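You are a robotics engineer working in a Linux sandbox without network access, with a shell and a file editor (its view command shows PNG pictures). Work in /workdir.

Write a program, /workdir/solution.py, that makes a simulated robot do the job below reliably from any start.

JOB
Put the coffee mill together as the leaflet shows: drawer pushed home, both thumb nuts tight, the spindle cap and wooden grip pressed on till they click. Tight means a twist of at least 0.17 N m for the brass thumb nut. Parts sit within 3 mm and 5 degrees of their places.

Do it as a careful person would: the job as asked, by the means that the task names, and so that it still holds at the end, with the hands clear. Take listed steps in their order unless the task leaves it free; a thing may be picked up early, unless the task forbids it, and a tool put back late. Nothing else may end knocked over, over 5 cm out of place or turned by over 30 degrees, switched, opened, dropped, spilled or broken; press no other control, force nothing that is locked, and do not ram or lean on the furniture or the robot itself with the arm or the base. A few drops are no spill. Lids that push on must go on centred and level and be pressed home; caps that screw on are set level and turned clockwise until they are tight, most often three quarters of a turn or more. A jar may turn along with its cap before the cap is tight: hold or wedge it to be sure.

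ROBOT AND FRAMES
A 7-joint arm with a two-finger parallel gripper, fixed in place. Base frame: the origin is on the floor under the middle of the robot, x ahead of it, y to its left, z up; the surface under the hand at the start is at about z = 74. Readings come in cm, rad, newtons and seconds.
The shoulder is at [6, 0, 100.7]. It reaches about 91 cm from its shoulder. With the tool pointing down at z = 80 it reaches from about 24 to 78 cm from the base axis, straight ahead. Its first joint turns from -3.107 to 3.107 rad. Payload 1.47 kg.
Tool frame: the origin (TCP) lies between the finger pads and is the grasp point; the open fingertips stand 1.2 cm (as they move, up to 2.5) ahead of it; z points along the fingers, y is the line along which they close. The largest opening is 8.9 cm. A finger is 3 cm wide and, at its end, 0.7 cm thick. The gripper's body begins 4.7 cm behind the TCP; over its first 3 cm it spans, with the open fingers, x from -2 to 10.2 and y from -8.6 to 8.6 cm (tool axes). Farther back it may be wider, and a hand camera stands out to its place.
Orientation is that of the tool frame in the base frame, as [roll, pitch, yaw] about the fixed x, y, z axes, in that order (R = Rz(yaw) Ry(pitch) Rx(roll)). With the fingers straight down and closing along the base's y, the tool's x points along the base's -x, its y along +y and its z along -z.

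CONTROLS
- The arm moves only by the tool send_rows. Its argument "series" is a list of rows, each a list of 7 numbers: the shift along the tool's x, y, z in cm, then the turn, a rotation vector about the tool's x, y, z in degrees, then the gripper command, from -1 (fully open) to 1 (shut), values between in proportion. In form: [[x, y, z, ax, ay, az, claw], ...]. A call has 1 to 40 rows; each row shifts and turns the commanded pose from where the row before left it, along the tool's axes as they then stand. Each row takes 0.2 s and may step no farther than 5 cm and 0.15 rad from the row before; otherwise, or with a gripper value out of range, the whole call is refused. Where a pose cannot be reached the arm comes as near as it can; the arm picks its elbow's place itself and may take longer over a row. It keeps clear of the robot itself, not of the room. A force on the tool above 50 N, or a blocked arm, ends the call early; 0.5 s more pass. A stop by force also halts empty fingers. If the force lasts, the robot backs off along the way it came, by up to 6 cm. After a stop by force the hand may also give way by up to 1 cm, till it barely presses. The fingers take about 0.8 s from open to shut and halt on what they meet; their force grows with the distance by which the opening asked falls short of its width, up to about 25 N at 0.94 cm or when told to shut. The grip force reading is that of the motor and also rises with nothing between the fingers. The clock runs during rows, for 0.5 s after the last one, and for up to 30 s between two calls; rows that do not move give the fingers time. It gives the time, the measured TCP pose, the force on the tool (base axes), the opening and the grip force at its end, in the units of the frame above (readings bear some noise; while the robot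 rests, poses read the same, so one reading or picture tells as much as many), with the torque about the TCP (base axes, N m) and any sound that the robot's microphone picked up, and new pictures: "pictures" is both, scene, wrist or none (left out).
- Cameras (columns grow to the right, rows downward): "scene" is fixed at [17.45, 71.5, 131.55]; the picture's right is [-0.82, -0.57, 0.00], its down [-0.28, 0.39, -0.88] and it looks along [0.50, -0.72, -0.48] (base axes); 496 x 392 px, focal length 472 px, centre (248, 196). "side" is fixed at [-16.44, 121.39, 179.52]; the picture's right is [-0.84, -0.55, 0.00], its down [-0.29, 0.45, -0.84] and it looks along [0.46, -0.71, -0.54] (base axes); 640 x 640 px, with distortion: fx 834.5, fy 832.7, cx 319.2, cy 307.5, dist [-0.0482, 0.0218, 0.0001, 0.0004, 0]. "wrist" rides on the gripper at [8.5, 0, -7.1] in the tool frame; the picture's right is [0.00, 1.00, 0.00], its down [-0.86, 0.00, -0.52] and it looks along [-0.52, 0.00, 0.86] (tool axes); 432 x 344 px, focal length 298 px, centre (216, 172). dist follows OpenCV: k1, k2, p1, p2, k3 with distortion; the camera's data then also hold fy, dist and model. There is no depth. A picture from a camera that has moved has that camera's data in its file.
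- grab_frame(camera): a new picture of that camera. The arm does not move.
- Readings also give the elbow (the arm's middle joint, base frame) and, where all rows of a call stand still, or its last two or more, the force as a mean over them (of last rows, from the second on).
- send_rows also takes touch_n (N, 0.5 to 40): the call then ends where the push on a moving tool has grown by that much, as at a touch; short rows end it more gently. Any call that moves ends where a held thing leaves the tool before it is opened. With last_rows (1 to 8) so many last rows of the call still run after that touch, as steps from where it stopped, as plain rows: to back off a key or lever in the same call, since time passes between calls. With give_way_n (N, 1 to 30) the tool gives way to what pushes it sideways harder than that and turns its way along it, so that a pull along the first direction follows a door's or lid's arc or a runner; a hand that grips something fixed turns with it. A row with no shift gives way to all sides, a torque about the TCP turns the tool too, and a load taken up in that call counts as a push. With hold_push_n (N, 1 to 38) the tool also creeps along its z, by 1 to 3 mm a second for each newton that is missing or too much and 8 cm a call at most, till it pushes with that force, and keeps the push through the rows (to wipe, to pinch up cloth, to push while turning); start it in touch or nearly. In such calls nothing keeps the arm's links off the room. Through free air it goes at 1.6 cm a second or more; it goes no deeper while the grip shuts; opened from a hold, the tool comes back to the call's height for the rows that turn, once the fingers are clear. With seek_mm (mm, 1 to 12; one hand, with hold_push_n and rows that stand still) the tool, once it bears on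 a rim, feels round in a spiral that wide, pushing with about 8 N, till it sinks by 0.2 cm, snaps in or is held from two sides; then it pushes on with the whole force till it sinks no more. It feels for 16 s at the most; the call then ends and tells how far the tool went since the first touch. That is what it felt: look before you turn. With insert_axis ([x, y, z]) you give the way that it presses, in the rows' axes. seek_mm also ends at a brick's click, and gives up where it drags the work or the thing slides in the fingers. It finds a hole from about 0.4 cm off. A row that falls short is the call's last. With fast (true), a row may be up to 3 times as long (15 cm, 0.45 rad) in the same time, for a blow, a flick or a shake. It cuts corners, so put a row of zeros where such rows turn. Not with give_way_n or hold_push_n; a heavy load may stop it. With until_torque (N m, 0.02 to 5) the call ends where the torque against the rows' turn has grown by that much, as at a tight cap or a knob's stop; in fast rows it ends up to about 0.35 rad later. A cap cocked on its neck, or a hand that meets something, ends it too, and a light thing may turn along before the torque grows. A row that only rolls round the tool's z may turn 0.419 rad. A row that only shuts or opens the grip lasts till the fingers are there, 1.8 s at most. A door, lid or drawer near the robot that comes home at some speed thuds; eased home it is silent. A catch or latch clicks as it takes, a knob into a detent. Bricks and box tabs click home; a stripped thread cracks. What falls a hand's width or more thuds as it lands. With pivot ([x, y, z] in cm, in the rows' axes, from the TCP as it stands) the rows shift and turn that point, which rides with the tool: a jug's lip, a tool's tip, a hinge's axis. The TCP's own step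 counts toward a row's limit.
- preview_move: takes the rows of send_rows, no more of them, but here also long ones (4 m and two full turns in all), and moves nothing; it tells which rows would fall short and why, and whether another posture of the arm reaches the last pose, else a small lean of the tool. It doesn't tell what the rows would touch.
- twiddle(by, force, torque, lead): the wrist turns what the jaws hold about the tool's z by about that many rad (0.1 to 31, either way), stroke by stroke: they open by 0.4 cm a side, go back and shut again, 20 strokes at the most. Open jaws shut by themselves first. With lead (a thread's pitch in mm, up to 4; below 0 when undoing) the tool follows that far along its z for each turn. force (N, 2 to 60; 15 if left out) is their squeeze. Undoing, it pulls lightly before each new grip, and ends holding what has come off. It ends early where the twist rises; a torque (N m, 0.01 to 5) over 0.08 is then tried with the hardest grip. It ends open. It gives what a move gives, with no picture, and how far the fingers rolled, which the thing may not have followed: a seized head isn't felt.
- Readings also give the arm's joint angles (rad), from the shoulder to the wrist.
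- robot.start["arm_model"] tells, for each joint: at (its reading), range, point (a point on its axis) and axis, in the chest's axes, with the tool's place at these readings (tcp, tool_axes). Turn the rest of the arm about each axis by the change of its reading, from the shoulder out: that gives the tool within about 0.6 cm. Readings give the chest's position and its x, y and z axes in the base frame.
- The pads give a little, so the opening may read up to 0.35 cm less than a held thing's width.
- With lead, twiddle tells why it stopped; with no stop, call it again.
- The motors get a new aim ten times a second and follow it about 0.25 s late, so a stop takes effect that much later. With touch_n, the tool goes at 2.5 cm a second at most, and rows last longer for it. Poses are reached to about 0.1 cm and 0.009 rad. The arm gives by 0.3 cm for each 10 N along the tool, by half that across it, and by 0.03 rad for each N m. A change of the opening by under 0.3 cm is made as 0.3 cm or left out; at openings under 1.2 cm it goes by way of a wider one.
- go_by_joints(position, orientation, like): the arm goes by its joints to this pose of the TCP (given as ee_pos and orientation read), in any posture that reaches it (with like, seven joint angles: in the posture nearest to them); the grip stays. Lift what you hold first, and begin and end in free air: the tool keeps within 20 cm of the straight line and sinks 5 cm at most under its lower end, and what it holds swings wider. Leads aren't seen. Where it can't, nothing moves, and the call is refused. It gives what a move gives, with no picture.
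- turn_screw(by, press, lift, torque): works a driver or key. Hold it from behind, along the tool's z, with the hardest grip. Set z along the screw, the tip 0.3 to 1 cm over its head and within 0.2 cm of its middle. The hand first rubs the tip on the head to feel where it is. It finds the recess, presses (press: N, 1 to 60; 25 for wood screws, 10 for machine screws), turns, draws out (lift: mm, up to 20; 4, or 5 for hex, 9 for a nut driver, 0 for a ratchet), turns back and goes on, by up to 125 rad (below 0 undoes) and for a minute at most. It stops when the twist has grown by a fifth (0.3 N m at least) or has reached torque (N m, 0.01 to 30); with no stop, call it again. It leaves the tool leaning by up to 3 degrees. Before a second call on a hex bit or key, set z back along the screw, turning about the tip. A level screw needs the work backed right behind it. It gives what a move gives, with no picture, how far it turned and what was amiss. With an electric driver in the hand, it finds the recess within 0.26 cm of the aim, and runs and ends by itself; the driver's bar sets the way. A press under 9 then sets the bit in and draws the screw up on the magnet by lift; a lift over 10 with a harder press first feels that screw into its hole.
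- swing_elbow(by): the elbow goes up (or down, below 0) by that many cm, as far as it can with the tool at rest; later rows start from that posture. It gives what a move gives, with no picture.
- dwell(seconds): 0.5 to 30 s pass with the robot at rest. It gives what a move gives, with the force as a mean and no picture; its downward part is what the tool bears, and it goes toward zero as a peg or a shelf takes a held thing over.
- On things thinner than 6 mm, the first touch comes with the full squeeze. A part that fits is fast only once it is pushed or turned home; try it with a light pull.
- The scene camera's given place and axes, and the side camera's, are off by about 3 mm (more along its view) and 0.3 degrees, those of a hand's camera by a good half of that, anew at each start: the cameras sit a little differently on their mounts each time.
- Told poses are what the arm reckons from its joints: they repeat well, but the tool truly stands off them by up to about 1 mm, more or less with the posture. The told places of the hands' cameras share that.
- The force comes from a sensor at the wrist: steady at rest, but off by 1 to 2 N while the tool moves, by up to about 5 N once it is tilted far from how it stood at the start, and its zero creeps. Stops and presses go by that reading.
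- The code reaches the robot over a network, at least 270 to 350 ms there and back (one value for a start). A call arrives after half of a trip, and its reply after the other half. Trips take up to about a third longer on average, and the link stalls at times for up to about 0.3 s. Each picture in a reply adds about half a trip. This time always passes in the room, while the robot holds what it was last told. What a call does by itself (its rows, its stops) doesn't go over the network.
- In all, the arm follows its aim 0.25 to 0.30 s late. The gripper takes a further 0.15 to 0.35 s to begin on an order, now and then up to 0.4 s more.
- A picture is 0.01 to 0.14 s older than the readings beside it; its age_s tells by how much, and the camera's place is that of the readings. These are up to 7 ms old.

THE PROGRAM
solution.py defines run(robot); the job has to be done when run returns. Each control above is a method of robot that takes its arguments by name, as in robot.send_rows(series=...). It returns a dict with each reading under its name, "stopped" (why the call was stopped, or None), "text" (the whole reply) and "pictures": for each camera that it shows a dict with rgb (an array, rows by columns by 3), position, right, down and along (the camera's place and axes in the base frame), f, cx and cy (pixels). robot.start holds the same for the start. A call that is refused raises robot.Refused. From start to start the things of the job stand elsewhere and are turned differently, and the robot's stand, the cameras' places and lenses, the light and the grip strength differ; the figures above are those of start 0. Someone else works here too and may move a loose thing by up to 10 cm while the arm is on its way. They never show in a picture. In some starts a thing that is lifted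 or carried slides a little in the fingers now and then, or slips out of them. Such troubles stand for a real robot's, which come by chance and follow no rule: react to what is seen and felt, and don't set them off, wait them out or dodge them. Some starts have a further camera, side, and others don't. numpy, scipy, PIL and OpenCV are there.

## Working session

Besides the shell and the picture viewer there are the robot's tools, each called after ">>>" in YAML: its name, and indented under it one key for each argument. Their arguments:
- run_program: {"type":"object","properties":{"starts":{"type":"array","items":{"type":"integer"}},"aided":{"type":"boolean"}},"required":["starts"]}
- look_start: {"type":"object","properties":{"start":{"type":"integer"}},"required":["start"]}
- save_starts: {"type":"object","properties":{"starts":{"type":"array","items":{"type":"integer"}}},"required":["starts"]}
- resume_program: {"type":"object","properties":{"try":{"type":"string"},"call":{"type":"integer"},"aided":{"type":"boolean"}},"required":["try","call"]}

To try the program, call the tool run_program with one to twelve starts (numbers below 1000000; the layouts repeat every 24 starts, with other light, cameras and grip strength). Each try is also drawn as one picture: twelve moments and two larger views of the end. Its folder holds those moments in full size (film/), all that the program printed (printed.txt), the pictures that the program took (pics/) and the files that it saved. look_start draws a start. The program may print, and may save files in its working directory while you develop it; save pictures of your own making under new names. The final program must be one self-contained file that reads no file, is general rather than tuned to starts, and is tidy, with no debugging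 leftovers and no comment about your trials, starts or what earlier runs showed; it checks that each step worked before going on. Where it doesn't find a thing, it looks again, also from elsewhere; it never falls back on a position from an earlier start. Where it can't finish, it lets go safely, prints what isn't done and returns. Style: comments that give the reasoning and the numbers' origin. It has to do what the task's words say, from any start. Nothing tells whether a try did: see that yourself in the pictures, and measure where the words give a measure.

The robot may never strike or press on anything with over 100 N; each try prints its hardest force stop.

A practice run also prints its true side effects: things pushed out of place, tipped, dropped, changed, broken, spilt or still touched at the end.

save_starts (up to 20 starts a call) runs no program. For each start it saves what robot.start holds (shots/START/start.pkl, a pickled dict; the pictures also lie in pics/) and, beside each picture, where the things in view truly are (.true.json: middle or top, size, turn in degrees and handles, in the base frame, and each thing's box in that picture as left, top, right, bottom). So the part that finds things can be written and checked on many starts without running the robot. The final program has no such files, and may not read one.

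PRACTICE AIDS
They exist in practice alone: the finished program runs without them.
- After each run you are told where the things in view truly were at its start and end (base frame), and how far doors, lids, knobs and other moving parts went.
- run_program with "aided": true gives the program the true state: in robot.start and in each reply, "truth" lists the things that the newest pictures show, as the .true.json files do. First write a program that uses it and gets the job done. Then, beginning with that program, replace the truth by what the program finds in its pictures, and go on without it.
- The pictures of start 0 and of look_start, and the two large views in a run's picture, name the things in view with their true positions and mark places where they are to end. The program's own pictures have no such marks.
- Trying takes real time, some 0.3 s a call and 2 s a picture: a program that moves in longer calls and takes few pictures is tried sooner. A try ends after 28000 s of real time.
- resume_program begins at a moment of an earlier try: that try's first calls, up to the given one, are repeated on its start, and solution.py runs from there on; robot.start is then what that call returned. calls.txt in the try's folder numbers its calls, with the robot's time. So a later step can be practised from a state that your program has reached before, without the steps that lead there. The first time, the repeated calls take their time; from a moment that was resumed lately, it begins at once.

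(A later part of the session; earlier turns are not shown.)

>>> run_program:
  starts: [294,300,301,302,303,304,305,306,307,308,309,310]
  aided: true

```text
start 294: the program ran to its end; ended at 1829 s after 986 calls; force stops 0; side effects: none; picture: runs/053_start294/film.png
truly, at the start (base frame, cm): coffee mill middle [64.6, -16.3, 81.9], turned -31.0 degrees; ring burr middle [75.0, 6.5, 76.1], turned -90.0 degrees; mill spindle middle [69.5, 0.5, 81.4], turned -90.0 degrees; coil spring middle [68.3, 8.8, 75.8], turned 2.0 degrees; spring collar middle [63.0, 4.5, 75.8], turned -90.0 degrees; bean hopper middle [81.5, 19.1, 76.5], turned -85.0 degrees; brass pillar middle [66.6, 29.7, 76.3], turned 27.0 degrees; hopper lid middle [75.1, -36.2, 75.9], turned -90.0 degrees; brass pillar middle [62.9, 30.8, 76.3], turned -173.0 degrees; hopper lid middle [67.3, -36.2, 75.9], turned -90.0 degrees; iron bridge middle [51.0, 11.0, 76.0], turned -90.0 degrees; bearing bush middle [57.6, 8.0, 75.5], turned -104.0 degrees; setting wheel middle [56.5, 3.0, 75.8], turned -90.0 degrees; fibre washer middle [52.0, -34.0, 75.7], turned -90.0 degrees; crank handle middle [58.5, -36.0, 76.4], turned -90.0 degrees; mill drawer middle [68.2, -59.9, 77.0], turned 130.0 degrees
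truly, at the end (base frame, cm): coffee mill middle [55.7, -16.4, 81.9], turned -87.0 degrees; ring burr middle [55.9, -16.4, 83.1], turned -126.0 degrees; mill spindle middle [56.0, -16.3, 86.7], turned -87.0 degrees; coil spring middle [55.9, -16.4, 85.4], turned -96.0 degrees; spring collar middle [56.0, -16.3, 86.8], turned -58.0 degrees; bean hopper middle [55.8, -16.4, 85.5], turned 144.0 degrees; brass pillar middle [55.5, -9.5, 85.3], turned 8.0 degrees; hopper lid middle [52.6, -16.6, 88.4], turned 93.0 degrees; brass pillar middle [56.3, -23.2, 85.3], turned 6.0 degrees; hopper lid middle [59.2, -16.2, 88.4], turned -87.0 degrees; iron bridge middle [55.9, -16.3, 88.1], turned 93.0 degrees; bearing bush middle [56.0, -16.3, 88.5], turned -40.0 degrees; setting wheel middle [56.0, -16.3, 89.7], turned -111.0 degrees; fibre washer middle [56.0, -16.2, 90.3], turned -63.0 degrees; crank handle middle [56.2, -20.4, 91.9], turned -87.0 degrees; mill drawer middle [53.6, -16.4, 77.6], turned -87.0 degrees
Trying again: the pillar slipped out of the fingers
The mill is put together.

start 300: the program ran to its end; ended at 1852 s after 954 calls; force stops 0; side effects: none; picture: runs/053_start300/film.png
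truly, at the start (base frame, cm): coffee mill middle [58.6, -15.0, 81.9], turned -77.0 degrees; ring burr middle [81.6, 11.5, 75.3], turned -7.0 degrees; mill spindle middle [69.5, 0.5, 81.4], turned -90.0 degrees; coil spring middle [71.4, 11.0, 75.8], turned -165.0 degrees; spring collar middle [63.0, 4.5, 75.8], turned -90.0 degrees; bean hopper middle [78.3, 27.5, 76.1], turned 23.0 degrees; brass pillar middle [68.4, 16.1, 77.1], turned -50.0 degrees; hopper lid middle [73.8, -32.3, 75.9], turned 90.0 degrees; brass pillar middle [63.6, 27.8, 76.3], turned -13.0 degrees; hopper lid middle [67.3, -36.2, 75.9], turned -90.0 degrees; iron bridge middle [51.0, 11.0, 76.0], turned -90.0 degrees; bearing bush middle [59.4, 12.4, 75.5], turned 16.0 degrees; setting wheel middle [56.5, 3.0, 75.8], turned -90.0 degrees; fibre washer middle [52.0, -34.0, 75.7], turned -90.0 degrees; crank handle middle [59.5, -36.9, 76.4], turned 129.0 degrees; mill drawer middle [60.7, -50.9, 77.2], turned 4.0 degrees
truly, at the end (base frame, cm): coffee mill middle [55.7, -15.8, 81.9], turned -87.0 degrees; ring burr middle [55.9, -15.9, 83.1], turned -7.0 degrees; mill spindle middle [55.9, -15.8, 86.7], turned -88.0 degrees; coil spring middle [56.0, -15.8, 85.4], turned -102.0 degrees; spring collar middle [55.9, -15.9, 86.8], turned -98.0 degrees; bean hopper middle [55.9, -16.0, 85.5], turned 7.0 degrees; brass pillar middle [55.6, -9.1, 85.3], turned -94.0 degrees; hopper lid middle [52.6, -16.1, 88.4], turned 93.0 degrees; brass pillar middle [56.3, -22.6, 85.3], turned -42.0 degrees; hopper lid middle [59.3, -15.8, 88.4], turned -88.0 degrees; iron bridge middle [55.9, -15.8, 88.1], turned 93.0 degrees; bearing bush middle [55.9, -15.8, 88.5], turned -78.0 degrees; setting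 wheel middle [55.9, -15.8, 89.7], turned -100.0 degrees; fibre washer middle [55.9, -15.8, 90.3], turned -84.0 degrees; crank handle middle [56.1, -19.9, 91.9], turned -88.0 degrees; mill drawer middle [53.6, -15.9, 77.6], turned -87.0 degrees
The mill is put together.

start 301: the program ran to its end; ended at 1796 s after 959 calls; force stops 0; side effects: none; picture: runs/053_start301/film.png
truly, at the start (base frame, cm): coffee mill middle [68.6, -6.4, 81.9], turned -93.0 degrees; ring burr middle [73.3, 16.7, 76.1], turned 145.0 degrees; mill spindle middle [69.5, 10.5, 81.4], turned -90.0 degrees; coil spring middle [61.9, 26.2, 75.8], turned 45.0 degrees; spring collar middle [63.0, 14.5, 75.8], turned -90.0 degrees; bean hopper middle [72.3, 27.8, 76.9], turned -90.0 degrees; brass pillar middle [70.6, 38.7, 76.3], turned 28.0 degrees; hopper lid middle [75.1, -26.2, 75.9], turned -90.0 degrees; brass pillar middle [73.3, 6.6, 76.3], turned 100.0 degrees; hopper lid middle [67.3, -26.2, 75.9], turned -90.0 degrees; iron bridge middle [51.0, 21.0, 76.0], turned -90.0 degrees; bearing bush middle [57.0, 20.0, 75.5], turned -90.0 degrees; setting wheel middle [56.5, 13.0, 75.8], turned -90.0 degrees; fibre washer middle [52.0, -24.0, 75.7], turned -90.0 degrees; crank handle middle [58.5, -26.0, 76.4], turned -90.0 degrees; mill drawer middle [70.6, -39.4, 77.2], turned 85.0 degrees
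truly, at the end (base frame, cm): coffee mill middle [55.6, -6.0, 81.9], turned -91.0 degrees; ring burr middle [55.7, -6.0, 83.1], turned 99.0 degrees; mill spindle middle [55.8, -6.0, 86.7], turned -92.0 degrees; coil spring middle [55.7, -6.0, 85.4], turned 71.0 degrees; spring collar middle [55.7, -6.0, 86.8], turned -79.0 degrees; bean hopper middle [55.7, -6.0, 85.5], turned -121.0 degrees; brass pillar middle [55.7, -12.8, 85.3], turned -159.0 degrees; hopper lid middle [52.4, -6.0, 88.4], turned 89.0 degrees; brass pillar middle [55.9, 0.8, 85.3], turned 130.0 degrees; hopper lid middle [59.0, -6.1, 88.4], turned -91.0 degrees; iron bridge middle [55.7, -6.0, 88.1], turned 89.0 degrees; bearing bush middle [55.8, -6.0, 88.5], turned -105.0 degrees; setting wheel middle [55.8, -6.0, 89.7], turned -99.0 degrees; fibre washer middle [55.8, -6.0, 90.3], turned -68.0 degrees; crank handle middle [55.6, -10.1, 91.9], turned -92.0 degrees; mill drawer middle [53.4, -6.0, 77.6], turned -91.0 degrees
The mill is put together.

start 302: the program ran to its end; ended at 1803 s after 980 calls; force stops 0; side effects: none; picture: runs/053_start302/film.png
truly, at the start (base frame, cm): coffee mill middle [63.3, -15.1, 81.9], turned 176.0 degrees; ring burr middle [73.1, 9.0, 76.1], turned 149.0 degrees; mill spindle middle [69.5, 0.5, 81.4], turned -90.0 degrees; coil spring middle [82.0, 6.7, 75.0], turned -165.0 degrees; spring collar middle [63.0, 4.5, 75.8], turned -90.0 degrees; bean hopper middle [77.0, 25.1, 76.7], turned -151.0 degrees; brass pillar middle [65.7, 11.3, 77.1], turned -56.0 degrees; hopper lid middle [75.1, -36.2, 75.9], turned -90.0 degrees; brass pillar middle [73.1, 2.1, 77.1], turned 25.0 degrees; hopper lid middle [67.3, -36.2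, 75.9], turned -90.0 degrees; iron bridge middle [51.0, 11.0, 76.0], turned -90.0 degrees; bearing bush middle [52.5, 30.0, 74.7], turned 175.0 degrees; setting wheel middle [56.5, 3.0, 75.8], turned -90.0 degrees; fibre washer middle [52.0, -34.0, 75.7], turned -90.0 degrees; crank handle middle [58.8, -33.8, 76.4], turned -104.0 degrees; mill drawer middle [68.3, -58.3, 77.0], turned 13.0 degrees
truly, at the end (base frame, cm): coffee mill middle [55.8, -15.8, 81.9], turned -92.0 degrees; ring burr middle [56.0, -15.8, 83.1], turned 115.0 degrees; mill spindle middle [56.1, -15.8, 86.7], turned -93.0 degrees; coil spring middle [56.1, -15.8, 85.4], turned -167.0 degrees; spring collar middle [56.0, -15.8, 86.8], turned -88.0 degrees; bean hopper middle [55.9, -15.8, 85.5], turned -166.0 degrees; brass pillar middle [55.8, -22.6, 85.3], turned -100.0 degrees; hopper lid middle [52.7, -15.7, 88.4], turned 87.0 degrees; brass pillar middle [56.3, -9.0, 85.3], turned -28.0 degrees; hopper lid middle [59.3, -16.0, 88.4], turned -93.0 degrees; iron bridge middle [56.0, -15.8, 88.1], turned 87.0 degrees; bearing bush middle [56.0, -15.8, 88.5], turned 136.0 degrees; setting wheel middle [56.0, -15.8, 89.7], turned -99.0 degrees; fibre washer middle [56.1, -15.7, 90.3], turned -31.0 degrees; crank handle middle [55.9, -19.9, 91.9], turned -93.0 degrees; mill drawer middle [53.7, -15.7, 77.6], turned -92.0 degrees
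The mill is put together.

start 303: the program ran to its end; ended at 1939 s after 991 calls; force stops 0; side effects: none; picture: runs/053_start303/film.png
truly, at the start (base frame, cm): coffee mill middle [70.1, 3.0, 81.9], turned -98.0 degrees; ring burr middle [84.7, 26.7, 75.9], turned -130.0 degrees; mill spindle middle [74.5, 20.5, 81.4], turned -90.0 degrees; coil spring middle [73.3, 31.7, 75.8], turned 71.0 degrees; spring collar middle [68.0, 24.5, 75.8], turned -90.0 degrees; bean hopper middle [78.9, 43.0, 76.9], turned -153.0 degrees; brass pillar middle [73.9, 15.1, 76.3], turned -161.0 degrees; hopper lid middle [80.1, -16.2, 75.9], turned -90.0 degrees; brass pillar middle [73.0, 25.8, 77.1], turned 161.0 degrees; hopper lid middle [72.3, -16.2, 75.9], turned -90.0 degrees; iron bridge middle [56.0, 31.0, 76.0], turned -90.0 degrees; bearing bush middle [53.4, 42.4, 75.5], turned 43.0 degrees; setting wheel middle [61.5, 23.0, 75.8], turned -90.0 degrees; fibre washer middle [57.0, -14.0, 75.7], turned -90.0 degrees; crank handle middle [63.5, -16.0, 76.4], turned -90.0 degrees; mill drawer middle [68.4, -35.9, 77.2], turned -111.0 degrees
truly, at the end (base frame, cm): coffee mill middle [55.7, 4.1, 81.9], turned -97.0 degrees; ring burr middle [55.9, 4.0, 83.1], turned -165.0 degrees; mill spindle middle [55.9, 4.1, 86.7], turned 142.0 degrees; coil spring middle [56.1, 4.1, 85.4], turned 34.0 degrees; spring collar middle [56.0, 4.1, 86.8], turned -112.0 degrees; bean hopper middle [55.8, 4.0, 85.5], turned 120.0 degrees; brass pillar middle [56.7, 10.7, 85.3], turned -142.0 degrees; hopper lid middle [52.6, 4.2, 88.4], turned 83.0 degrees; brass pillar middle [55.2, -2.7, 85.3], turned -116.0 degrees; hopper lid middle [59.1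, 3.5, 88.4], turned -97.0 degrees; iron bridge middle [55.9, 4.1, 88.1], turned -97.0 degrees; bearing bush middle [55.9, 4.1, 88.5], turned 2.0 degrees; setting wheel middle [55.9, 4.1, 89.7], turned -96.0 degrees; fibre washer middle [55.9, 4.1, 90.3], turned -96.0 degrees; crank handle middle [55.3, 0.0, 91.9], turned -98.0 degrees; mill drawer middle [53.6, 4.2, 77.6], turned -97.0 degrees
Trying again: the grip slipped out of the fingers
The mill is put together.

start 304: the program ran to its end; ended at 1950 s after 1010 calls; force stops 0; side effects: none; picture: runs/053_start304/film.png
truly, at the start (base frame, cm): coffee mill middle [67.5, 4.0, 81.9], turned -90.0 degrees; ring burr middle [80.1, 34.0, 75.8], turned -5.0 degrees; mill spindle middle [69.5, 20.5, 81.4], turned -90.0 degrees; coil spring middle [69.7, 14.9, 75.0], turned -176.0 degrees; spring collar middle [63.0, 24.5, 75.8], turned -90.0 degrees; bean hopper middle [70.4, 37.7, 76.9], turned 90.0 degrees; brass pillar middle [66.2, 51.0, 76.3], turned -14.0 degrees; hopper lid middle [75.1, -16.2, 75.9], turned -90.0 degrees; brass pillar middle [71.1, 47.4, 76.3], turned 87.0 degrees; hopper lid middle [67.3, -16.2, 75.9], turned -90.0 degrees; iron bridge middle [51.0, 31.0, 76.0], turned -90.0 degrees; bearing bush middle [48.1, 49.5, 74.7], turned 179.0 degrees; setting wheel middle [56.5, 23.0, 75.8], turned -90.0 degrees; fibre washer middle [52.0, -14.0, 75.7], turned -90.0 degrees; crank handle middle [59.4, -13.0, 76.4], turned -54.0 degrees; mill drawer middle [66.2, -33.5, 77.2], turned -41.0 degrees
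truly, at the end (base frame, cm): coffee mill middle [55.7, 4.1, 81.9], turned -90.0 degrees; ring burr middle [55.8, 4.1, 83.1], turned -22.0 degrees; mill spindle middle [55.9, 4.1, 86.6], turned -91.0 degrees; coil spring middle [55.8, 4.2, 85.4], turned -129.0 degrees; spring collar middle [55.9, 4.1, 86.8], turned -120.0 degrees; bean hopper middle [55.8, 4.1, 85.5], turned 67.0 degrees; brass pillar middle [55.9, -2.7, 85.3], turned 149.0 degrees; hopper lid middle [52.5, 4.2, 88.4], turned 90.0 degrees; brass pillar middle [55.8, 10.9, 85.3], turned -95.0 degrees; hopper lid middle [59.1, 4.2, 88.4], turned -90.0 degrees; iron bridge middle [55.8, 4.1, 88.1], turned -90.0 degrees; bearing bush middle [55.9, 4.2, 88.5], turned 126.0 degrees; setting wheel middle [55.9, 4.2, 89.7], turned -100.0 degrees; fibre washer middle [55.9, 4.2, 90.3], turned -78.0 degrees; crank handle middle [55.8, 0.0, 91.9], turned -91.0 degrees; mill drawer middle [53.5, 4.1, 77.6], turned -90.0 degrees
Trying again: the grip is no longer where it was seen
The mill is put together.

start 305: the program ran to its end; ended at 2020 s after 1082 calls; force stops 0; side effects: none; picture: runs/053_start305/film.png
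truly, at the start (base frame, cm): coffee mill middle [67.3, -17.4, 81.9], turned 89.0 degrees; ring burr middle [68.6, 8.1, 76.1], turned 71.0 degrees; mill spindle middle [69.5, 0.5, 81.4], turned -90.0 degrees; coil spring middle [65.1, -3.5, 75.0], turned -156.0 degrees; spring collar middle [63.0, 4.5, 75.8], turned -90.0 degrees; bean hopper middle [78.2, 20.8, 76.9], turned 114.0 degrees; brass pillar middle [61.7, 17.2, 77.1], turned 164.0 degrees; hopper lid middle [75.1, -36.2, 75.9], turned -90.0 degrees; brass pillar middle [65.3, 29.7, 76.3], turned 25.0 degrees; hopper lid middle [67.3, -36.2, 75.9], turned -90.0 degrees; iron bridge middle [51.0, 11.0, 76.0], turned -90.0 degrees; bearing bush middle [54.1, 28.8, 74.7], turned -151.0 degrees; setting wheel middle [56.5, 3.0, 75.8], turned -90.0 degrees; fibre washer middle [52.0, -34.0, 75.7], turned -90.0 degrees; crank handle middle [61.8, -33.9, 76.4], turned 95.0 degrees; mill drawer middle [68.6, -52.9, 77.2], turned 96.0 degrees
truly, at the end (base frame, cm): coffee mill middle [55.8, -15.8, 81.9], turned -83.0 degrees; ring burr middle [56.0, -15.7, 83.1], turned 8.0 degrees; mill spindle middle [56.0, -15.7, 86.7], turned -144.0 degrees; coil spring middle [56.0, -15.6, 85.4], turned 161.0 degrees; spring collar middle [56.0, -15.8, 86.8], turned -139.0 degrees; bean hopper middle [56.0, -15.7, 85.5], turned 88.0 degrees; brass pillar middle [55.3, -9.0, 85.3], turned 112.0 degrees; hopper lid middle [52.7, -16.0, 88.4], turned 97.0 degrees; brass pillar middle [56.8, -22.6, 85.3], turned -17.0 degrees; hopper lid middle [59.2, -15.3, 88.4], turned -83.0 degrees; iron bridge middle [55.9, -15.8, 88.1], turned 97.0 degrees; bearing bush middle [56.0, -15.7, 88.5], turned 107.0 degrees; setting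 wheel middle [56.0, -15.7, 89.7], turned -96.0 degrees; fibre washer middle [56.0, -15.7, 90.3], turned -89.0 degrees; crank handle middle [56.4, -19.8, 91.9], turned -84.0 degrees; mill drawer middle [53.7, -15.9, 77.6], turned -83.0 degrees
The mill is put together.

start 306: the program ran to its end; ended at 1977 s after 1074 calls; force stops 0; side effects: none; picture: runs/053_start306/film.png
truly, at the start (base frame, cm): coffee mill middle [65.0, -15.0, 81.9], turned -159.0 degrees; ring burr middle [75.9, 7.7, 76.1], turned -162.0 degrees; mill spindle middle [69.5, 0.5, 81.4], turned -90.0 degrees; coil spring middle [62.6, -0.5, 75.8], turned -107.0 degrees; spring collar middle [63.0, 4.5, 75.8], turned -90.0 degrees; bean hopper middle [76.5, 22.7, 76.9], turned 48.0 degrees; brass pillar middle [65.2, 33.5, 76.3], turned 110.0 degrees; hopper lid middle [75.1, -36.2, 75.9], turned -90.0 degrees; brass pillar middle [64.4, 28.4, 76.3], turned -98.0 degrees; hopper lid middle [67.3, -36.2, 75.9], turned -90.0 degrees; iron bridge middle [51.0, 11.0, 76.0], turned -90.0 degrees; bearing bush middle [56.3, 30.8, 74.7], turned 162.0 degrees; setting wheel middle [56.5, 3.0, 75.8], turned -90.0 degrees; fibre washer middle [52.0, -34.0, 75.7], turned -90.0 degrees; crank handle middle [59.9, -36.0, 76.4], turned -99.0 degrees; mill drawer middle [70.5, -50.2, 77.2], turned -90.0 degrees
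truly, at the end (base frame, cm): coffee mill middle [55.7, -16.1, 81.9], turned -92.0 degrees; ring burr middle [56.0, -16.0, 83.1], turned 156.0 degrees; mill spindle middle [55.9, -16.2, 86.7], turned -92.0 degrees; coil spring middle [56.1, -16.2, 85.4], turned -109.0 degrees; spring collar middle [56.0, -16.2, 86.8], turned -120.0 degrees; bean hopper middle [55.9, -16.0, 85.5], turned 17.0 degrees; brass pillar middle [55.8, -22.8, 85.3], turned 49.0 degrees; hopper lid middle [52.6, -15.9, 88.4], turned 89.0 degrees; brass pillar middle [56.2, -9.4, 85.3], turned -168.0 degrees; hopper lid middle [59.2, -16.0, 88.4], turned -91.0 degrees; iron bridge middle [55.9, -16.2, 88.1], turned 89.0 degrees; bearing bush middle [55.9, -16.2, 88.5], turned 32.0 degrees; setting wheel middle [55.9, -16.2, 89.7], turned -110.0 degrees; fibre washer middle [56.0, -16.2, 90.3], turned -64.0 degrees; crank handle middle [55.8, -20.4, 91.9], turned -92.0 degrees; mill drawer middle [53.6, -16.1, 77.6], turned -92.0 degrees
Trying again: the cap is not to be seen in its place
The mill is put together.

start 307: the program ran to its end; ended at 1899 s after 1009 calls; force stops 0; side effects: none; picture: runs/053_start307/film.png
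truly, at the start (base frame, cm): coffee mill middle [59.6, 4.1, 81.9], turned -93.0 degrees; ring burr middle [75.9, 14.1, 75.3], turned 127.0 degrees; mill spindle middle [69.5, 20.5, 81.4], turned -90.0 degrees; coil spring middle [62.3, 43.0, 75.8], turned 91.0 degrees; spring collar middle [63.0, 24.5, 75.8], turned -90.0 degrees; bean hopper middle [72.9, 42.4, 76.9], turned -80.0 degrees; brass pillar middle [66.6, 16.3, 76.3], turned 89.0 degrees; hopper lid middle [75.1, -16.2, 75.9], turned -90.0 degrees; brass pillar middle [62.3, 50.8, 76.3], turned 74.0 degrees; hopper lid middle [64.4, -13.2, 75.9], turned -82.0 degrees; iron bridge middle [51.0, 31.0, 76.0], turned -90.0 degrees; bearing bush middle [49.2, 42.6, 75.5], turned -78.0 degrees; setting wheel middle [56.5, 23.0, 75.8], turned -90.0 degrees; fibre washer middle [52.0, -14.0, 75.7], turned -90.0 degrees; crank handle middle [58.5, -16.0, 76.4], turned -90.0 degrees; mill drawer middle [69.8, -31.9, 77.2], turned -81.0 degrees
truly, at the end (base frame, cm): coffee mill middle [55.6, 4.1, 81.9], turned -91.0 degrees; ring burr middle [55.8, 4.1, 83.1], turned -163.0 degrees; mill spindle middle [55.8, 4.1, 86.7], turned -92.0 degrees; coil spring middle [55.7, 4.2, 85.4], turned -28.0 degrees; spring collar middle [55.8, 4.2, 86.8], turned -79.0 degrees; bean hopper middle [55.8, 4.0, 85.5], turned -127.0 degrees; brass pillar middle [55.9, 10.9, 85.3], turned 107.0 degrees; hopper lid middle [52.6, 4.0, 88.4], turned 89.0 degrees; brass pillar middle [55.8, -2.7, 85.3], turned 31.0 degrees; hopper lid middle [59.2, 3.9, 88.4], turned -91.0 degrees; iron bridge middle [55.9, 4.1, 88.1], turned -91.0 degrees; bearing bush middle [55.8, 4.2, 88.5], turned -123.0 degrees; setting wheel middle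 [55.8, 4.2, 89.7], turned -113.0 degrees; fibre washer middle [55.8, 4.2, 90.3], turned -82.0 degrees; crank handle middle [55.7, 0.0, 91.9], turned -92.0 degrees; mill drawer middle [53.5, 4.1, 77.6], turned -91.0 degrees
Trying again: the cap slipped out of the fingers
Trying again: the grip slipped out of the fingers
Trying again: the grip slipped out of the fingers
The mill is put together.

start 308: the program ran to its end; ended at 2000 s after 1056 calls; force stops 0; side effects: none; picture: runs/053_start308/film.png
truly, at the start (base frame, cm): coffee mill middle [65.4, 6.4, 81.9], turned -12.0 degrees; ring burr middle [77.5, 27.1, 76.1], turned 1.0 degrees; mill spindle middle [69.5, 20.5, 81.4], turned -90.0 degrees; coil spring middle [69.0, 35.2, 75.8], turned 68.0 degrees; spring collar middle [63.0, 24.5, 75.8], turned -90.0 degrees; bean hopper middle [77.3, 46.2, 76.6], turned 55.0 degrees; brass pillar middle [64.7, 44.3, 77.1], turned 27.0 degrees; hopper lid middle [74.3, -17.3, 75.9], turned -91.0 degrees; brass pillar middle [80.8, 32.6, 76.3], turned 123.0 degrees; hopper lid middle [66.5, -17.1, 75.9], turned -91.0 degrees; iron bridge middle [51.0, 31.0, 76.0], turned -90.0 degrees; bearing bush middle [53.8, 43.8, 75.5], turned 110.0 degrees; setting wheel middle [56.5, 23.0, 75.8], turned -90.0 degrees; fibre washer middle [51.2, -14.6, 75.7], turned -91.0 degrees; crank handle middle [58.4, -10.7, 76.1], turned 97.0 degrees; mill drawer middle [69.3, -31.2, 77.2], turned -91.0 degrees
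truly, at the end (base frame, cm): coffee mill middle [55.6, 3.1, 81.9], turned -86.0 degrees; ring burr middle [55.8, 3.2, 83.1], turned -5.0 degrees; mill spindle middle [55.8, 3.2, 86.6], turned -87.0 degrees; coil spring middle [55.9, 3.2, 85.4], turned -38.0 degrees; spring collar middle [55.8, 3.2, 86.8], turned -87.0 degrees; bean hopper middle [55.7, 3.2, 85.5], turned 85.0 degrees; brass pillar middle [56.3, -3.6, 85.3], turned 100.0 degrees; hopper lid middle [52.5, 3.1, 88.4], turned 93.0 degrees; brass pillar middle [55.4, 10.0, 85.3], turned -40.0 degrees; hopper lid middle [59.1, 3.5, 88.4], turned -87.0 degrees; iron bridge middle [55.8, 3.2, 88.1], turned -87.0 degrees; bearing bush middle [55.8, 3.2, 88.5], turned 60.0 degrees; setting wheel middle [55.8, 3.2, 89.7], turned -120.0 degrees; fibre washer middle [55.8, 3.2, 90.3], turned -88.0 degrees; crank handle middle [56.0, -0.9, 91.9], turned -87.0 degrees; mill drawer middle [53.5, 3.0, 77.6], turned -86.0 degrees
Trying again: the fingers closed to 0.0 cm on the pillar, not to 1.6
No close look for the pillar: the camera can't get near enough
The mill is put together.

start 309: the program ran to its end; ended at 1651 s after 904 calls; force stops 0; side effects: none; picture: runs/053_start309/film.png
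truly, at the start (base frame, cm): coffee mill middle [68.2, -4.2, 81.9], turned -88.0 degrees; ring burr middle [67.6, 43.5, 75.3], turned 142.0 degrees; mill spindle middle [69.5, 10.5, 81.4], turned -90.0 degrees; coil spring middle [69.2, 17.6, 75.8], turned -163.0 degrees; spring collar middle [63.0, 14.5, 75.8], turned -90.0 degrees; bean hopper middle [81.0, 32.4, 76.5], turned -87.0 degrees; brass pillar middle [77.0, 19.4, 77.1], turned -103.0 degrees; hopper lid middle [75.1, -26.2, 75.9], turned -90.0 degrees; brass pillar middle [74.2, 8.6, 77.1], turned 91.0 degrees; hopper lid middle [67.3, -26.2, 75.9], turned -90.0 degrees; iron bridge middle [51.0, 21.0, 76.0], turned -90.0 degrees; bearing bush middle [56.0, 31.6, 75.5], turned -93.0 degrees; setting wheel middle [56.5, 13.0, 75.8], turned -90.0 degrees; fibre washer middle [52.0, -24.0, 75.7], turned -90.0 degrees; crank handle middle [58.5, -26.0, 76.4], turned -90.0 degrees; mill drawer middle [70.0, -45.2, 77.2], turned -21.0 degrees
truly, at the end (base frame, cm): coffee mill middle [55.9, -6.0, 81.9], turned -89.0 degrees; ring burr middle [56.1, -6.1, 83.1], turned -128.0 degrees; mill spindle middle [56.1, -6.2, 86.7], turned -89.0 degrees; coil spring middle [56.2, -6.1, 85.4], turned 156.0 degrees; spring collar middle [56.1, -6.1, 86.8], turned -116.0 degrees; bean hopper middle [56.1, -6.0, 85.5], turned -84.0 degrees; brass pillar middle [56.3, -12.9, 85.3], turned -8.0 degrees; hopper lid middle [52.7, -6.2, 88.4], turned 91.0 degrees; brass pillar middle [55.9, 0.7, 85.3], turned 61.0 degrees; hopper lid middle [59.3, -5.9, 88.4], turned -89.0 degrees; iron bridge middle [56.0, -6.1, 88.1], turned 91.0 degrees; bearing bush middle [56.1, -6.2, 88.5], turned -145.0 degrees; setting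 wheel middle [56.1, -6.2, 89.7], turned -102.0 degrees; fibre washer middle [56.1, -6.2, 90.3], turned -70.0 degrees; crank handle middle [56.2, -10.4, 91.9], turned -89.0 degrees; mill drawer middle [53.8, -6.1, 77.6], turned -89.0 degrees
The mill is put together.

start 310: the program ran to its end; ended at 1767 s after 915 calls; force stops 0; side effects: none; picture: runs/053_start310/film.png
truly, at the start (base frame, cm): coffee mill middle [67.7, -6.3, 81.9], turned -92.0 degrees; ring burr middle [75.9, 10.8, 76.1], turned 129.0 degrees; mill spindle middle [69.5, 10.5, 81.4], turned -90.0 degrees; coil spring middle [65.6, 41.3, 75.0], turned -163.0 degrees; spring collar middle [63.0, 14.5, 75.8], turned -90.0 degrees; bean hopper middle [77.2, 29.1, 76.9], turned -135.0 degrees; brass pillar middle [66.0, 29.5, 77.1], turned 125.0 degrees; hopper lid middle [75.1, -26.2, 75.9], turned -90.0 degrees; brass pillar middle [68.5, 17.0, 77.1], turned -147.0 degrees; hopper lid middle [66.2, -27.4, 75.9], turned -129.0 degrees; iron bridge middle [51.0, 21.0, 76.0], turned -90.0 degrees; bearing bush middle [47.6, 35.4, 74.8], turned 98.0 degrees; setting wheel middle [56.5, 13.0, 75.8], turned -90.0 degrees; fibre washer middle [52.0, -24.0, 75.7], turned -90.0 degrees; crank handle middle [58.5, -26.0, 76.4], turned -90.0 degrees; mill drawer middle [61.9, -49.4, 77.0], turned -124.0 degrees
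truly, at the end (base frame, cm): coffee mill middle [55.8, -5.9, 81.9], turned -92.0 degrees; ring burr middle [56.0, -5.9, 83.1], turned 49.0 degrees; mill spindle middle [56.0, -6.0, 86.7], turned -92.0 degrees; coil spring middle [56.1, -6.0, 85.4], turned 66.0 degrees; spring collar middle [55.9, -5.9, 86.8], turned -92.0 degrees; bean hopper middle [56.1, -5.9, 85.5], turned -140.0 degrees; brass pillar middle [55.9, -12.8, 85.3], turned 99.0 degrees; hopper lid middle [52.7, -5.7, 88.4], turned 88.0 degrees; brass pillar middle [56.1, 0.9, 85.3], turned -140.0 degrees; hopper lid middle [59.3, -5.8, 88.4], turned -92.0 degrees; iron bridge middle [56.0, -5.9, 88.1], turned 89.0 degrees; bearing bush middle [56.0, -5.9, 88.5], turned -15.0 degrees; setting wheel middle [56.0, -5.9, 89.7], turned -107.0 degrees; fibre washer middle [56.0, -5.9, 90.3], turned -73.0 degrees; crank handle middle [55.8, -10.1, 91.9], turned -92.0 degrees; mill drawer middle [53.6, -5.9, 77.6], turned -92.0 degrees
The mill is put together.
```

```bash
cd /workdir; cp -r src src_053; grep -v "glide\|route" runs/053_start294/log.txt | awk '/===== drawer/,/===== burr/' | cut -c1-170 | head -24; echo; grep -v "glide\|route" runs/053_start306/log.txt | awk '/===== cap/,/===== grip/' | cut -c1-170; echo;  grep -v "glide\|route" runs/053_start308/log.txt | grep -B12 -A14 "closed to 0.0" | cut -c1-170; grep -h "END cap\|END angle" runs/053_*/log.txt | cut -c1-100
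```

```text
 192.2 #125 ===== drawer cpu 22
 200.0 #131 confirm drawer [0.75] [ 68.22 -59.89  76.96] 4
 200.0 #131       true mill drawer [68.2, -59.9, 77.0] tilt 4 yaw 130.0 mine-true [ 0.02  0.01 -0.04] tilt 3.8
 200.0 #131 plan drawer 18.0 (3.3, 42, 45)
 209.3 #134 take drawer 0.75 0.66 True [-0.   -0.   -0.04]
 209.3 #134       true mill drawer [68.2, -59.9, 77.0] tilt 4 yaw 130.0 mine-true [ 0.02  0.   -0.08] tilt 3.5
 216.2 #137 grip 0.99 0.99 [ 0.01 -0.04 -0.02]
 218.2 #139 gauge drawer 1481 [0.64, 0.46, 0.4, 0.42, 0.57] [0.02 0.01 0.01] [-1.03  0.28  0.01] 0.99
 218.2 #139       true mill drawer [68.2, -59.9, 80.0] tilt 4 yaw 130.0 mine-true [ 0.06  0.04 -0.11] tilt 4.3
 220.5 #140 REFUSED go_by_joints it found no way there; nothing moved
 230.5 #146 gauge drawer 1493 [0.64, 0.34, 0.42, 0.53, 0.58] [-0.02 -0.    0.02] [-0.16 -0.47 -0.04] 0.99
 230.5 #146       true mill drawer [41.5, -17.1, 80.4] tilt 2 yaw -87.0 mine-true [-0.21 -0.03 -0.08] tilt 2.1
 238.5 #149 drawer -0.08 0 True [ -0.02 -16.91   1.35] [ 0.3  0.1 -0.5]
 257.6 #160 mill 0.72 moved [-0.03 -0.04] 0.1
 257.6 #160 examine drawer [0.63, 0.26, 0.63] short 4.41 aside 0.16 askew 0.8
 257.6 #160       true mill drawer [49.2, -16.7, 77.6] tilt 0 yaw -88.0 mine-true [-0.14  0.01 -0.04] tilt 0.8
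 275.8 #166 pushed [0.12 0.03 0.01] [-1.  -0.1 -0.2]
 285.9 #173 mill 0.7 moved [0.02 0.  ] -0.1
 285.9 #173 examine drawer [0.12, 0.68, 0.35] short -0.11 aside 0.15 askew 0.2
 285.9 #173       true mill drawer [53.6, -16.4, 77.6] tilt 0 yaw -87.0 mine-true [-0.01 -0.05 -0.18] tilt 0.2
 285.9 #173 ===== burr cpu 28

1424.0 #779 ===== cap cpu 71
1430.9 #784 confirm cap [0.72, 0.73, 0.63] [ 48.62 -43.03  75.68] 0
1430.9 #784 plan cap 2.9 (2.1, 0, 0)
1436.6 #787 take cap 0.69 0.72 True [-0.01  0.    0.01]
1443.6 #790 grip 1.77 1.76 [-0.04 -0.01  0.05]
1445.7 #792 gauge cap 181 [0.66, 0.5, 0.51, 0.53, 0.52] [ 0.01 -0.01 -0.01] [-0.   -0.14 -0.  ] 1.77
1449.7 #795 gauge cap 180 [0.65, 0.52, 0.54, 0.53, 0.56] [ 0.    0.   -0.01] [-0.   -0.28  0.  ] 1.77
1449.7 #795 mill 0.88 moved [-0.01  0.02] -0.0
1449.7 #795 guide spindle [0.57 0.69] [ 0.06 -1.05 18.96] [4.73 0.24 0.03]
1449.7 #795       true mill spindle [55.9, -16.2, 86.7] tilt 1 yaw -91.0 mine-true [-0.48  0.08 -0.05] tilt 4.7
1455.7 #797 gate 19.3 0 18.42 [-0.1  0.2  1.7] [ 0.04 -0.11]
1459.1 #799 stall? 18.16 18.3 [-0.5  0.1  2. ]
1459.1 #799 stall? 18.16 18.3 [-0.5  0.1  2. ]
1459.1 #799 lowered 18.16 18.3 [-0.5  0.1  2. ]
1460.5 #800    ! send_rows  ['heard: thud'] open 3.28
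1470.9 #807 mill 0.86 moved [-0.02 -0.02] -0.0
1470.9 #807 examine cap [0.19, 0.18, 0.19] short -0.24 aside 0.05 askew 3.8
1480.6 #811 mill 0.81 moved [0.01 0.01] -0.0
1480.6 #811 examine cap [0.21, 0.21, 0.21] short 0.81 aside 0.02 askew 2.5
1480.6 #811 TROUBLE the cap is not to be seen in its place
1489.9 #817 mill 0.57 moved [ 0.03 -0.01] 0.2
1507.6 #830 search cap [ 54.85 -16.13  93.06]
1507.6 #830 suspects cap [(0.62, array([ 52., -17.,  84.])), (0.62, array([ 57., -21.,  86.])), (0.5, array([ 57., -20.,  83.])), (0.42, array([ 59., -16.,  84.]))]
1543.4 #835 confirm cap [0.3, 0.23, 0.38] [ 52.52 -16.94  83.78] 54
1552.2 #841 confirm cap [0.1, 0.0, 0.33] [ 58.83 -21.63  87.91] 90
1562.7 #847 confirm cap [0.13, 0.0, 0.19] [ 55.4  -20.98  85.31] 57
1581.2 #859 search cap [ 54.85 -16.13  93.06]
1581.2 #859 suspects cap [(0.41, array([ 78., -21.,  75.])), (0.3, array([ 74., -28.,  75.])), (0.2, array([ 68., -28.,  75.])), (0.19, array([ 67., -29.,  76.]))]
1591.5 #865 confirm cap [0.08, 0.0, 0.0] [ 77.39 -21.32  75.33] 53
1597.6 #869 confirm cap [0.2, 0.18, 0.16] [ 73.87 -28.48  75.09] 76
1652.6 #914 search cap [ 54.85 -16.13  93.06]
1652.6 #914 suspects cap [(0.81, array([25., -5., 75.])), (0.39, array([ 63., -57.,  75.])), (0.33, array([ 71., -57.,  76.])), (0.29, array([80., 32., 75.]))]
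1670.7 #919 confirm cap [0.75, 0.75, 0.76] [25.32 -4.62 74.84] 0
1670.7 #919 plan cap 9.8 (2.6, 30, 30)
1677.6 #922 take cap 0.71 0.66 True [ 0.02 -0.01  0.03]
1684.9 #925 grip 1.8 1.76 [-0.02  0.03  0.05]
1686.9 #927 gauge cap 162 [0.51, 0.55, 0.58, 0.56, 0.58] [0.   0.   0.02] [-0.   -6.19  0.  ] 1.8
1692.6 #931 gauge cap 164 [0.7, 0.54, 0.57, 0.57, 0.58] [-0. -0. -0.] [-0. -0.  0.] 1.8
1692.6 #931 mill 0.91 moved [-0.01 -0.03] -0.1
1692.6 #931 guide spindle [0.15 0.77] [ 0.27  0.05 19.  ] [0.03 1.13 0.  ]
1692.6 #931       true mill spindle [56.0, -16.2, 86.7] tilt 1 yaw -91.0 mine-true [ 0.01 -0.11 -0.03] tilt 1.1
1701.5 #935 gate 19.3 0 19.15 [0.3 1.  2.8] [-0.06  0.  ]
1703.5 #937 gauge cap 169 [0.79, 0.51, 0.5, 0.54, 0.54] [ 0.15 -0.25 -0.  ] [-0.   -0.35  0.  ] 1.8
1703.5 #937 mill 0.88 moved [ 0.04 -0.06] 0.1
1703.5 #937 guide spindle [0.77 0.77] [ 0.23  0.04 19.  ] [0.16 0.95 0.  ]
1703.5 #937       true mill spindle [56.0, -16.2, 86.7] tilt 1 yaw -91.0 mine-true [ 0.05 -0.15 -0.03] tilt 1.0
1709.4 #939 gate 19.3 1 18.52 [1.1 0.7 2.7] [0.05 0.03]
1713.2 #941 stall? 18.48 18.3 [1.  0.7 4.6]
1721.5 #944 stall? 18.48 18.3 [0.8 0.6 4.4]
1733.5 #947 lowered 18.47 18.3 [0.9 0.8 4.6]
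1744.3 #955 mill 0.7 moved [-0.06  0.06] -0.1
1744.3 #955 examine cap [0.7, 0.7, 0.7] short 0.07 aside 0.03 askew 3.4
1759.9 #961 press 8 [0.09 0.02 0.  ] [0.1 0.4 8.8] False
1763.3 #962 press 14 [ 0.12 -0.01  0.01] [-1.4  1.6 13.4] False
1766.5 #963    ! send_rows  ['heard: snap'] open 0.0
1766.5 #963 press 20 [ 0.22  0.01 -0.12] [-3.4  3.3 20.1] True
1776.0 #970 mill 0.85 moved [0.01 0.02] 0.0
1776.0 #970 examine cap [0.49, 0.4, 0.4] short -0.08 aside 0.06 askew 15.2
1776.0 #970 ===== grip cpu 120

 635.1 #352 stall? 8.98 9.0 [-0.1  0.   0.9]
 635.1 #352 lowered 8.98 9.0 [-0.1  0.   0.9]
 650.8 #363 mill 0.74 moved [ 0.01 -0.02] 0.2
 650.8 #363 examine pillar [0.79, 0.79, 0.79] short -0.03 aside 0.06 askew 0.3
 650.8 #363       true brass pillar [55.4, 10.0, 85.3] tilt 0 yaw -40.0 mine-true [ 0.   -0.04  0.03] tilt 0.3
 650.8 #363 ===== pillar cpu 51
 658.3 #368 confirm pillar [0.0, 0.28, 0.53] [ 81.15 -39.7   77.49] 90
 658.3 #368       true brass pillar [55.4, 10.0, 85.3] tilt 0 yaw -40.0 mine-true [ 25.75 -49.7   -7.81] tilt 90.0
 658.3 #368 plan pillar 24.0 None
 680.4 #371 take pillar 0.49 0.31 True [-0.   -0.03  0.12]
 680.4 #371       true brass pillar [55.4, 10.0, 85.3] tilt 0 yaw -40.0 mine-true [ 25.75 -49.73  -7.69] tilt 90.1
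 687.6 #374 grip 0.0 1.6 [0.01 0.05 0.  ]
 692.5 #377 TROUBLE the fingers closed to 0.0 cm on the pillar, not to 1.6
 703.9 #383 mill 0.69 moved [-0.01 -0.04] 0.1
 713.7 #389 confirm pillar [0.48, 0.0, 0.52] [ 81.17 -39.87  77.84] 90
 713.7 #389       true brass pillar [55.4, 10.0, 85.3] tilt 0 yaw -40.0 mine-true [ 25.77 -49.87  -7.46] tilt 90.0
 727.7 #399 search pillar [ 81.15 -39.73  77.61]
 727.7 #399 suspects pillar [(0.41, array([ 94., -71.,  75.])), (0.25, array([ 81., -65.,  76.])), (0.23, array([ 77., -38.,  75.])), (0.21, array([ 97., -55.,  76.]))]
 787.7 #445 search pillar [ 81.15 -39.73  77.61]
 787.7 #445 suspects pillar [(0.81, array([65., 44., 77.])), (0.33, array([ 75., -11.,  74.])), (0.32, array([80., 40., 77.])), (0.28, array([ 65., -10.,  75.]))]
 807.2 #450 confirm pillar [0.77, 0.77, 0.76] [64.76 44.3  77.08] 0
 807.2 #450       true brass pillar [64.7, 44.3, 77.1] tilt 0 yaw 27.0 mine-true [ 0.06  0.   -0.02] tilt 0.0
 807.2 #450 plan pillar 2.7 (0.0, 15, 15)
 815.9 #453 take pillar 0.75 0.86 True [-0.03  0.02  0.04]
 815.9 #453       true brass pillar [64.7, 44.3, 77.1] tilt 0 yaw 27.0 mine-true [0.03 0.02 0.01] tilt 0.3
 823.1 #456 grip 1.6 1.6 [-0.05  0.01 -0.  ]
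 825.2 #458 gauge pillar 232 [0.79, 0.37, 0.64, 0.64, 0.65] [-0.03  0.01  0.03] [ 0.    0.23 -0.  ] 1.6
1811.5 #975 END angle -0.4496985871839182 True
1823.5 #983 END cap off 0.67 [-0.02  0.13 -0.05]
1834.5 #944 END angle -1.4394544120661252 True
1847.1 #952 END cap off 0.64 [ 0.   -0.01 -0.02]
1778.8 #949 END angle -0.6530029551290009 True
1790.8 #957 END cap off 0.68 [ 0.06 -0.05 -0.03]
1785.0 #970 END angle -0.011226379824626742 True
1799.4 #978 END cap off 0.65 [ 0.05  0.05 -0.04]
1918.3 #981 END angle -0.905250237482235 True
1932.1 #989 END cap off 0.69 [-0.04 -0.06 -0.08]
1931.9 #1000 END angle -1.2933684287485727 True
1944.3 #1008 END cap off 0.69 [-0.01  0.03 -0.07]
2001.7 #1072 END angle -0.5850428183558036 True
2016.1 #1080 END cap off 0.62 [ 0.06 -0.05 -0.06]
1956.2 #1064 END angle -0.14863727318792733 True
1971.0 #1072 END cap off 0.71 [ 0.24 -0.02 -0.05]
1879.5 #999 END angle -0.9149681418906487 True
1892.5 #1007 END cap off 0.62 [ 0.04  0.   -0.09]
1981.0 #1045 END angle -0.5080005253989879 True
1995.4 #1053 END cap off 0.61 [-0.04 -0.02 -0.03]
1632.9 #894 END angle 0.0952086248596179 True
1646.9 #902 END cap off 0.66 [ 0.29 -0.07 -0.04]
1746.5 #904 END angle -1.0507841923480243 True
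1762.5 #913 END cap off 0.64 [ 0.07 -0.03 -0.07]
```

```bash
cd /workdir; for s in 306 309 294 305 310 301; do echo "--- $s"; grep -v "glide\|route\| true " runs/053_start$s/log.txt | awk '/ right 0/,/END cpu/' | cut -c1-260 | grep -v "END cpu"; done
```

```text
--- 306
1886.5 #1027 right 0 1.8 [0.8 0.  2.1]
1894.6 #1033 mill 0.88 moved [-0.02  0.02] 0.0
1901.9 #1035 right 90 1.8 [ 0.6 -0.2  2.5]
1905.2 #1036 rocked [-0.14 -0.   20.99] [-0.1 -1.9  2.6]
1921.4 #1048 mill 0.72 moved [-0.06 -0.05] 0.2
1921.4 #1048 guide crank [0.61] [ 0.29 -0.03 19.08] [ 0.21  4.8  -7.45]
1956.2 #1064 mill 0.71 moved [0.05 0.04] -0.2
1956.2 #1064 guide crank [0.5] [ 0.32 -0.06 19.08] [ 0.01  4.9  -0.15]
1956.2 #1064 END angle -0.14863727318792733 True
1971.0 #1072 mill 0.78 moved [-0.01  0.01] 0.0
1971.0 #1072 END cap off 0.71 [ 0.24 -0.02 -0.05]
1971.0 #1072 END truth ('e mill', [55.7, -16.1, 81.9], 0, -92.0) ('pindle', [55.9, -16.2, 86.7], 1, -92.0) (' wheel', [55.9, -16.2, 89.7], 0, -110.0) ('washer', [56.0, -16.2, 90.3], 0, -64.0) ('handle', [55.8, -20.4, 91.9], 5, -92.0)
--- 309
1566.4 #859 right 0 1.76 [-0.8  0.3 -0.6]
1574.7 #865 mill 0.87 moved [ 0.01 -0.07] 0.0
1581.8 #867 right 90 1.76 [-0.4 -0.2 -0.5]
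1584.6 #868 rocked [-0.14 -0.01 20.97] [-0.2 -1.3 -0.3]
1600.4 #879 mill 0.85 moved [0.   0.01] -0.0
1600.4 #879 guide crank [0.63] [ 0.36 -0.05 19.08] [ 0.09  4.55 -3.04]
1632.9 #894 mill 0.75 moved [ 0.   -0.02] -0.0
1632.9 #894 guide crank [0.51] [ 0.33 -0.07 19.08] [-0.01  4.61  0.1 ]
1632.9 #894 END angle 0.0952086248596179 True
1646.9 #902 mill 0.76 moved [-0.01  0.02] 0.1
1646.9 #902 END cap off 0.66 [ 0.29 -0.07 -0.04]
1646.9 #902 END truth ('e mill', [55.9, -6.0, 81.9], 0, -89.0) ('pindle', [56.1, -6.2, 86.7], 2, -89.0) (' wheel', [56.1, -6.2, 89.7], 0, -102.0) ('washer', [56.1, -6.2, 90.3], 1, -70.0) ('handle', [56.2, -10.4, 91.9], 5, -89.0)
--- 294
1774.7 #955 right 0 1.75 [1.3 0.2 0.8]
1782.8 #961 mill 0.86 moved [0.02 0.01] 0.0
1790.0 #963 right 90 1.75 [1.1 0.3 0.7]
1793.0 #964 rocked [-0.19 -0.03 21.03] [ 1.  -0.9  0.7]
1811.5 #975 mill 0.83 moved [0.   0.02] 0.0
1811.5 #975 guide crank [0.62] [ 0.04  0.07 19.09] [ 0.01  2.92 -0.45]
1811.5 #975 END angle -0.4496985871839182 True
1823.5 #983 mill 0.8 moved [-0.02  0.  ] -0.1
1823.5 #983 END cap off 0.67 [-0.02  0.13 -0.05]
1823.5 #983 END truth ('e mill', [55.7, -16.4, 81.9], 0, -87.0) ('pindle', [56.0, -16.3, 86.7], 1, -87.0) (' wheel', [56.0, -16.3, 89.7], 0, -111.0) ('washer', [56.0, -16.2, 90.3], 1, -63.0) ('handle', [56.2, -20.4, 91.9], 4, -87.0)
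--- 305
1930.7 #1033 right 0 1.76 [ 1.2  0.7 -0.8]
1938.8 #1039 mill 0.77 moved [ 0.04 -0.  ] -0.0
1945.9 #1041 right 90 1.76 [ 1.   0.4 -0.5]
1948.8 #1042 rocked [-0.15 -0.05 21.06] [ 1.6 -1.1 -0.9]
1966.3 #1055 mill 0.72 moved [-0.04  0.  ] 0.0
1966.3 #1055 guide crank [0.56] [ 0.12 -0.04 19.09] [ 0.07  3.69 -2.03]
2001.7 #1072 mill 0.67 moved [-0.  0.] 0.0
2001.7 #1072 guide crank [0.43] [ 0.13 -0.06 19.09] [ 0.02  3.52 -0.58]
2001.7 #1072 END angle -0.5850428183558036 True
2016.1 #1080 mill 0.7 moved [0.04 0.01] 0.0
2016.1 #1080 END cap off 0.62 [ 0.06 -0.05 -0.06]
2016.1 #1080 END truth ('e mill', [55.8, -15.8, 81.9], 0, -83.0) ('pindle', [56.0, -15.7, 86.7], 0, -144.0) (' wheel', [56.0, -15.7, 89.7], 0, -96.0) ('washer', [56.0, -15.7, 90.3], 0, -89.0) ('handle', [56.4, -19.8, 91.9], 4, -84.0)
--- 310
1679.5 #867 right 0 1.8 [-0.1  0.7  0.4]
1687.8 #873 mill 0.79 moved [0.01 0.  ] 0.1
1695.1 #875 right 90 1.8 [-0.3  0.1 -0.1]
1698.3 #876 rocked [-0.15 -0.04 20.98] [-0.3 -1.5  0. ]
1716.9 #887 mill 0.63 moved [-0.01 -0.  ] 0.1
1716.9 #887 guide crank [0.55] [ 0.15 -0.05 19.08] [ 0.25  4.19 -7.66]
1746.5 #904 mill 0.63 moved [-0.   -0.01] -0.1
1746.5 #904 guide crank [0.47] [ 0.2  -0.03 19.08] [ 0.03  4.38 -1.05]
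1746.5 #904 END angle -1.0507841923480243 True
1762.5 #913 mill 0.73 moved [0.01 0.01] 0.1
1762.5 #913 END cap off 0.64 [ 0.07 -0.03 -0.07]
1762.5 #913 END truth ('e mill', [55.8, -5.9, 81.9], 0, -92.0) ('pindle', [56.0, -6.0, 86.7], 1, -92.0) (' wheel', [56.0, -5.9, 89.7], 0, -107.0) ('washer', [56.0, -5.9, 90.3], 0, -73.0) ('handle', [55.8, -10.1, 91.9], 4, -92.0)
--- 301
1715.8 #914 right 0 1.79 [0.  0.6 0.1]
1723.9 #920 mill 0.77 moved [-0.01  0.01] 0.1
1730.8 #922 right 90 1.79 [0.3 0.2 0.1]
1733.9 #923 rocked [-0.16  0.03 21.09] [ 0.  -0.8  0.2]
1751.9 #934 mill 0.71 moved [-0.02 -0.01] -0.0
1751.9 #934 guide crank [0.53] [ 0.1  -0.06 19.08] [ 0.12  3.83 -3.39]
1778.8 #949 mill 0.68 moved [0.03 0.04] -0.0
1778.8 #949 guide crank [0.4] [ 0.2  -0.02 19.08] [ 0.02  4.41 -0.65]
1778.8 #949 END angle -0.6530029551290009 True
1790.8 #957 mill 0.73 moved [ 0.   -0.01] -0.0
1790.8 #957 END cap off 0.68 [ 0.06 -0.05 -0.03]
1790.8 #957 END truth ('e mill', [55.6, -6.0, 81.9], 0, -91.0) ('pindle', [55.8, -6.0, 86.7], 1, -92.0) (' wheel', [55.8, -6.0, 89.7], 0, -99.0) ('washer', [55.8, -6.0, 90.3], 0, -68.0) ('handle', [55.6, -10.1, 91.9], 4, -92.0)
```

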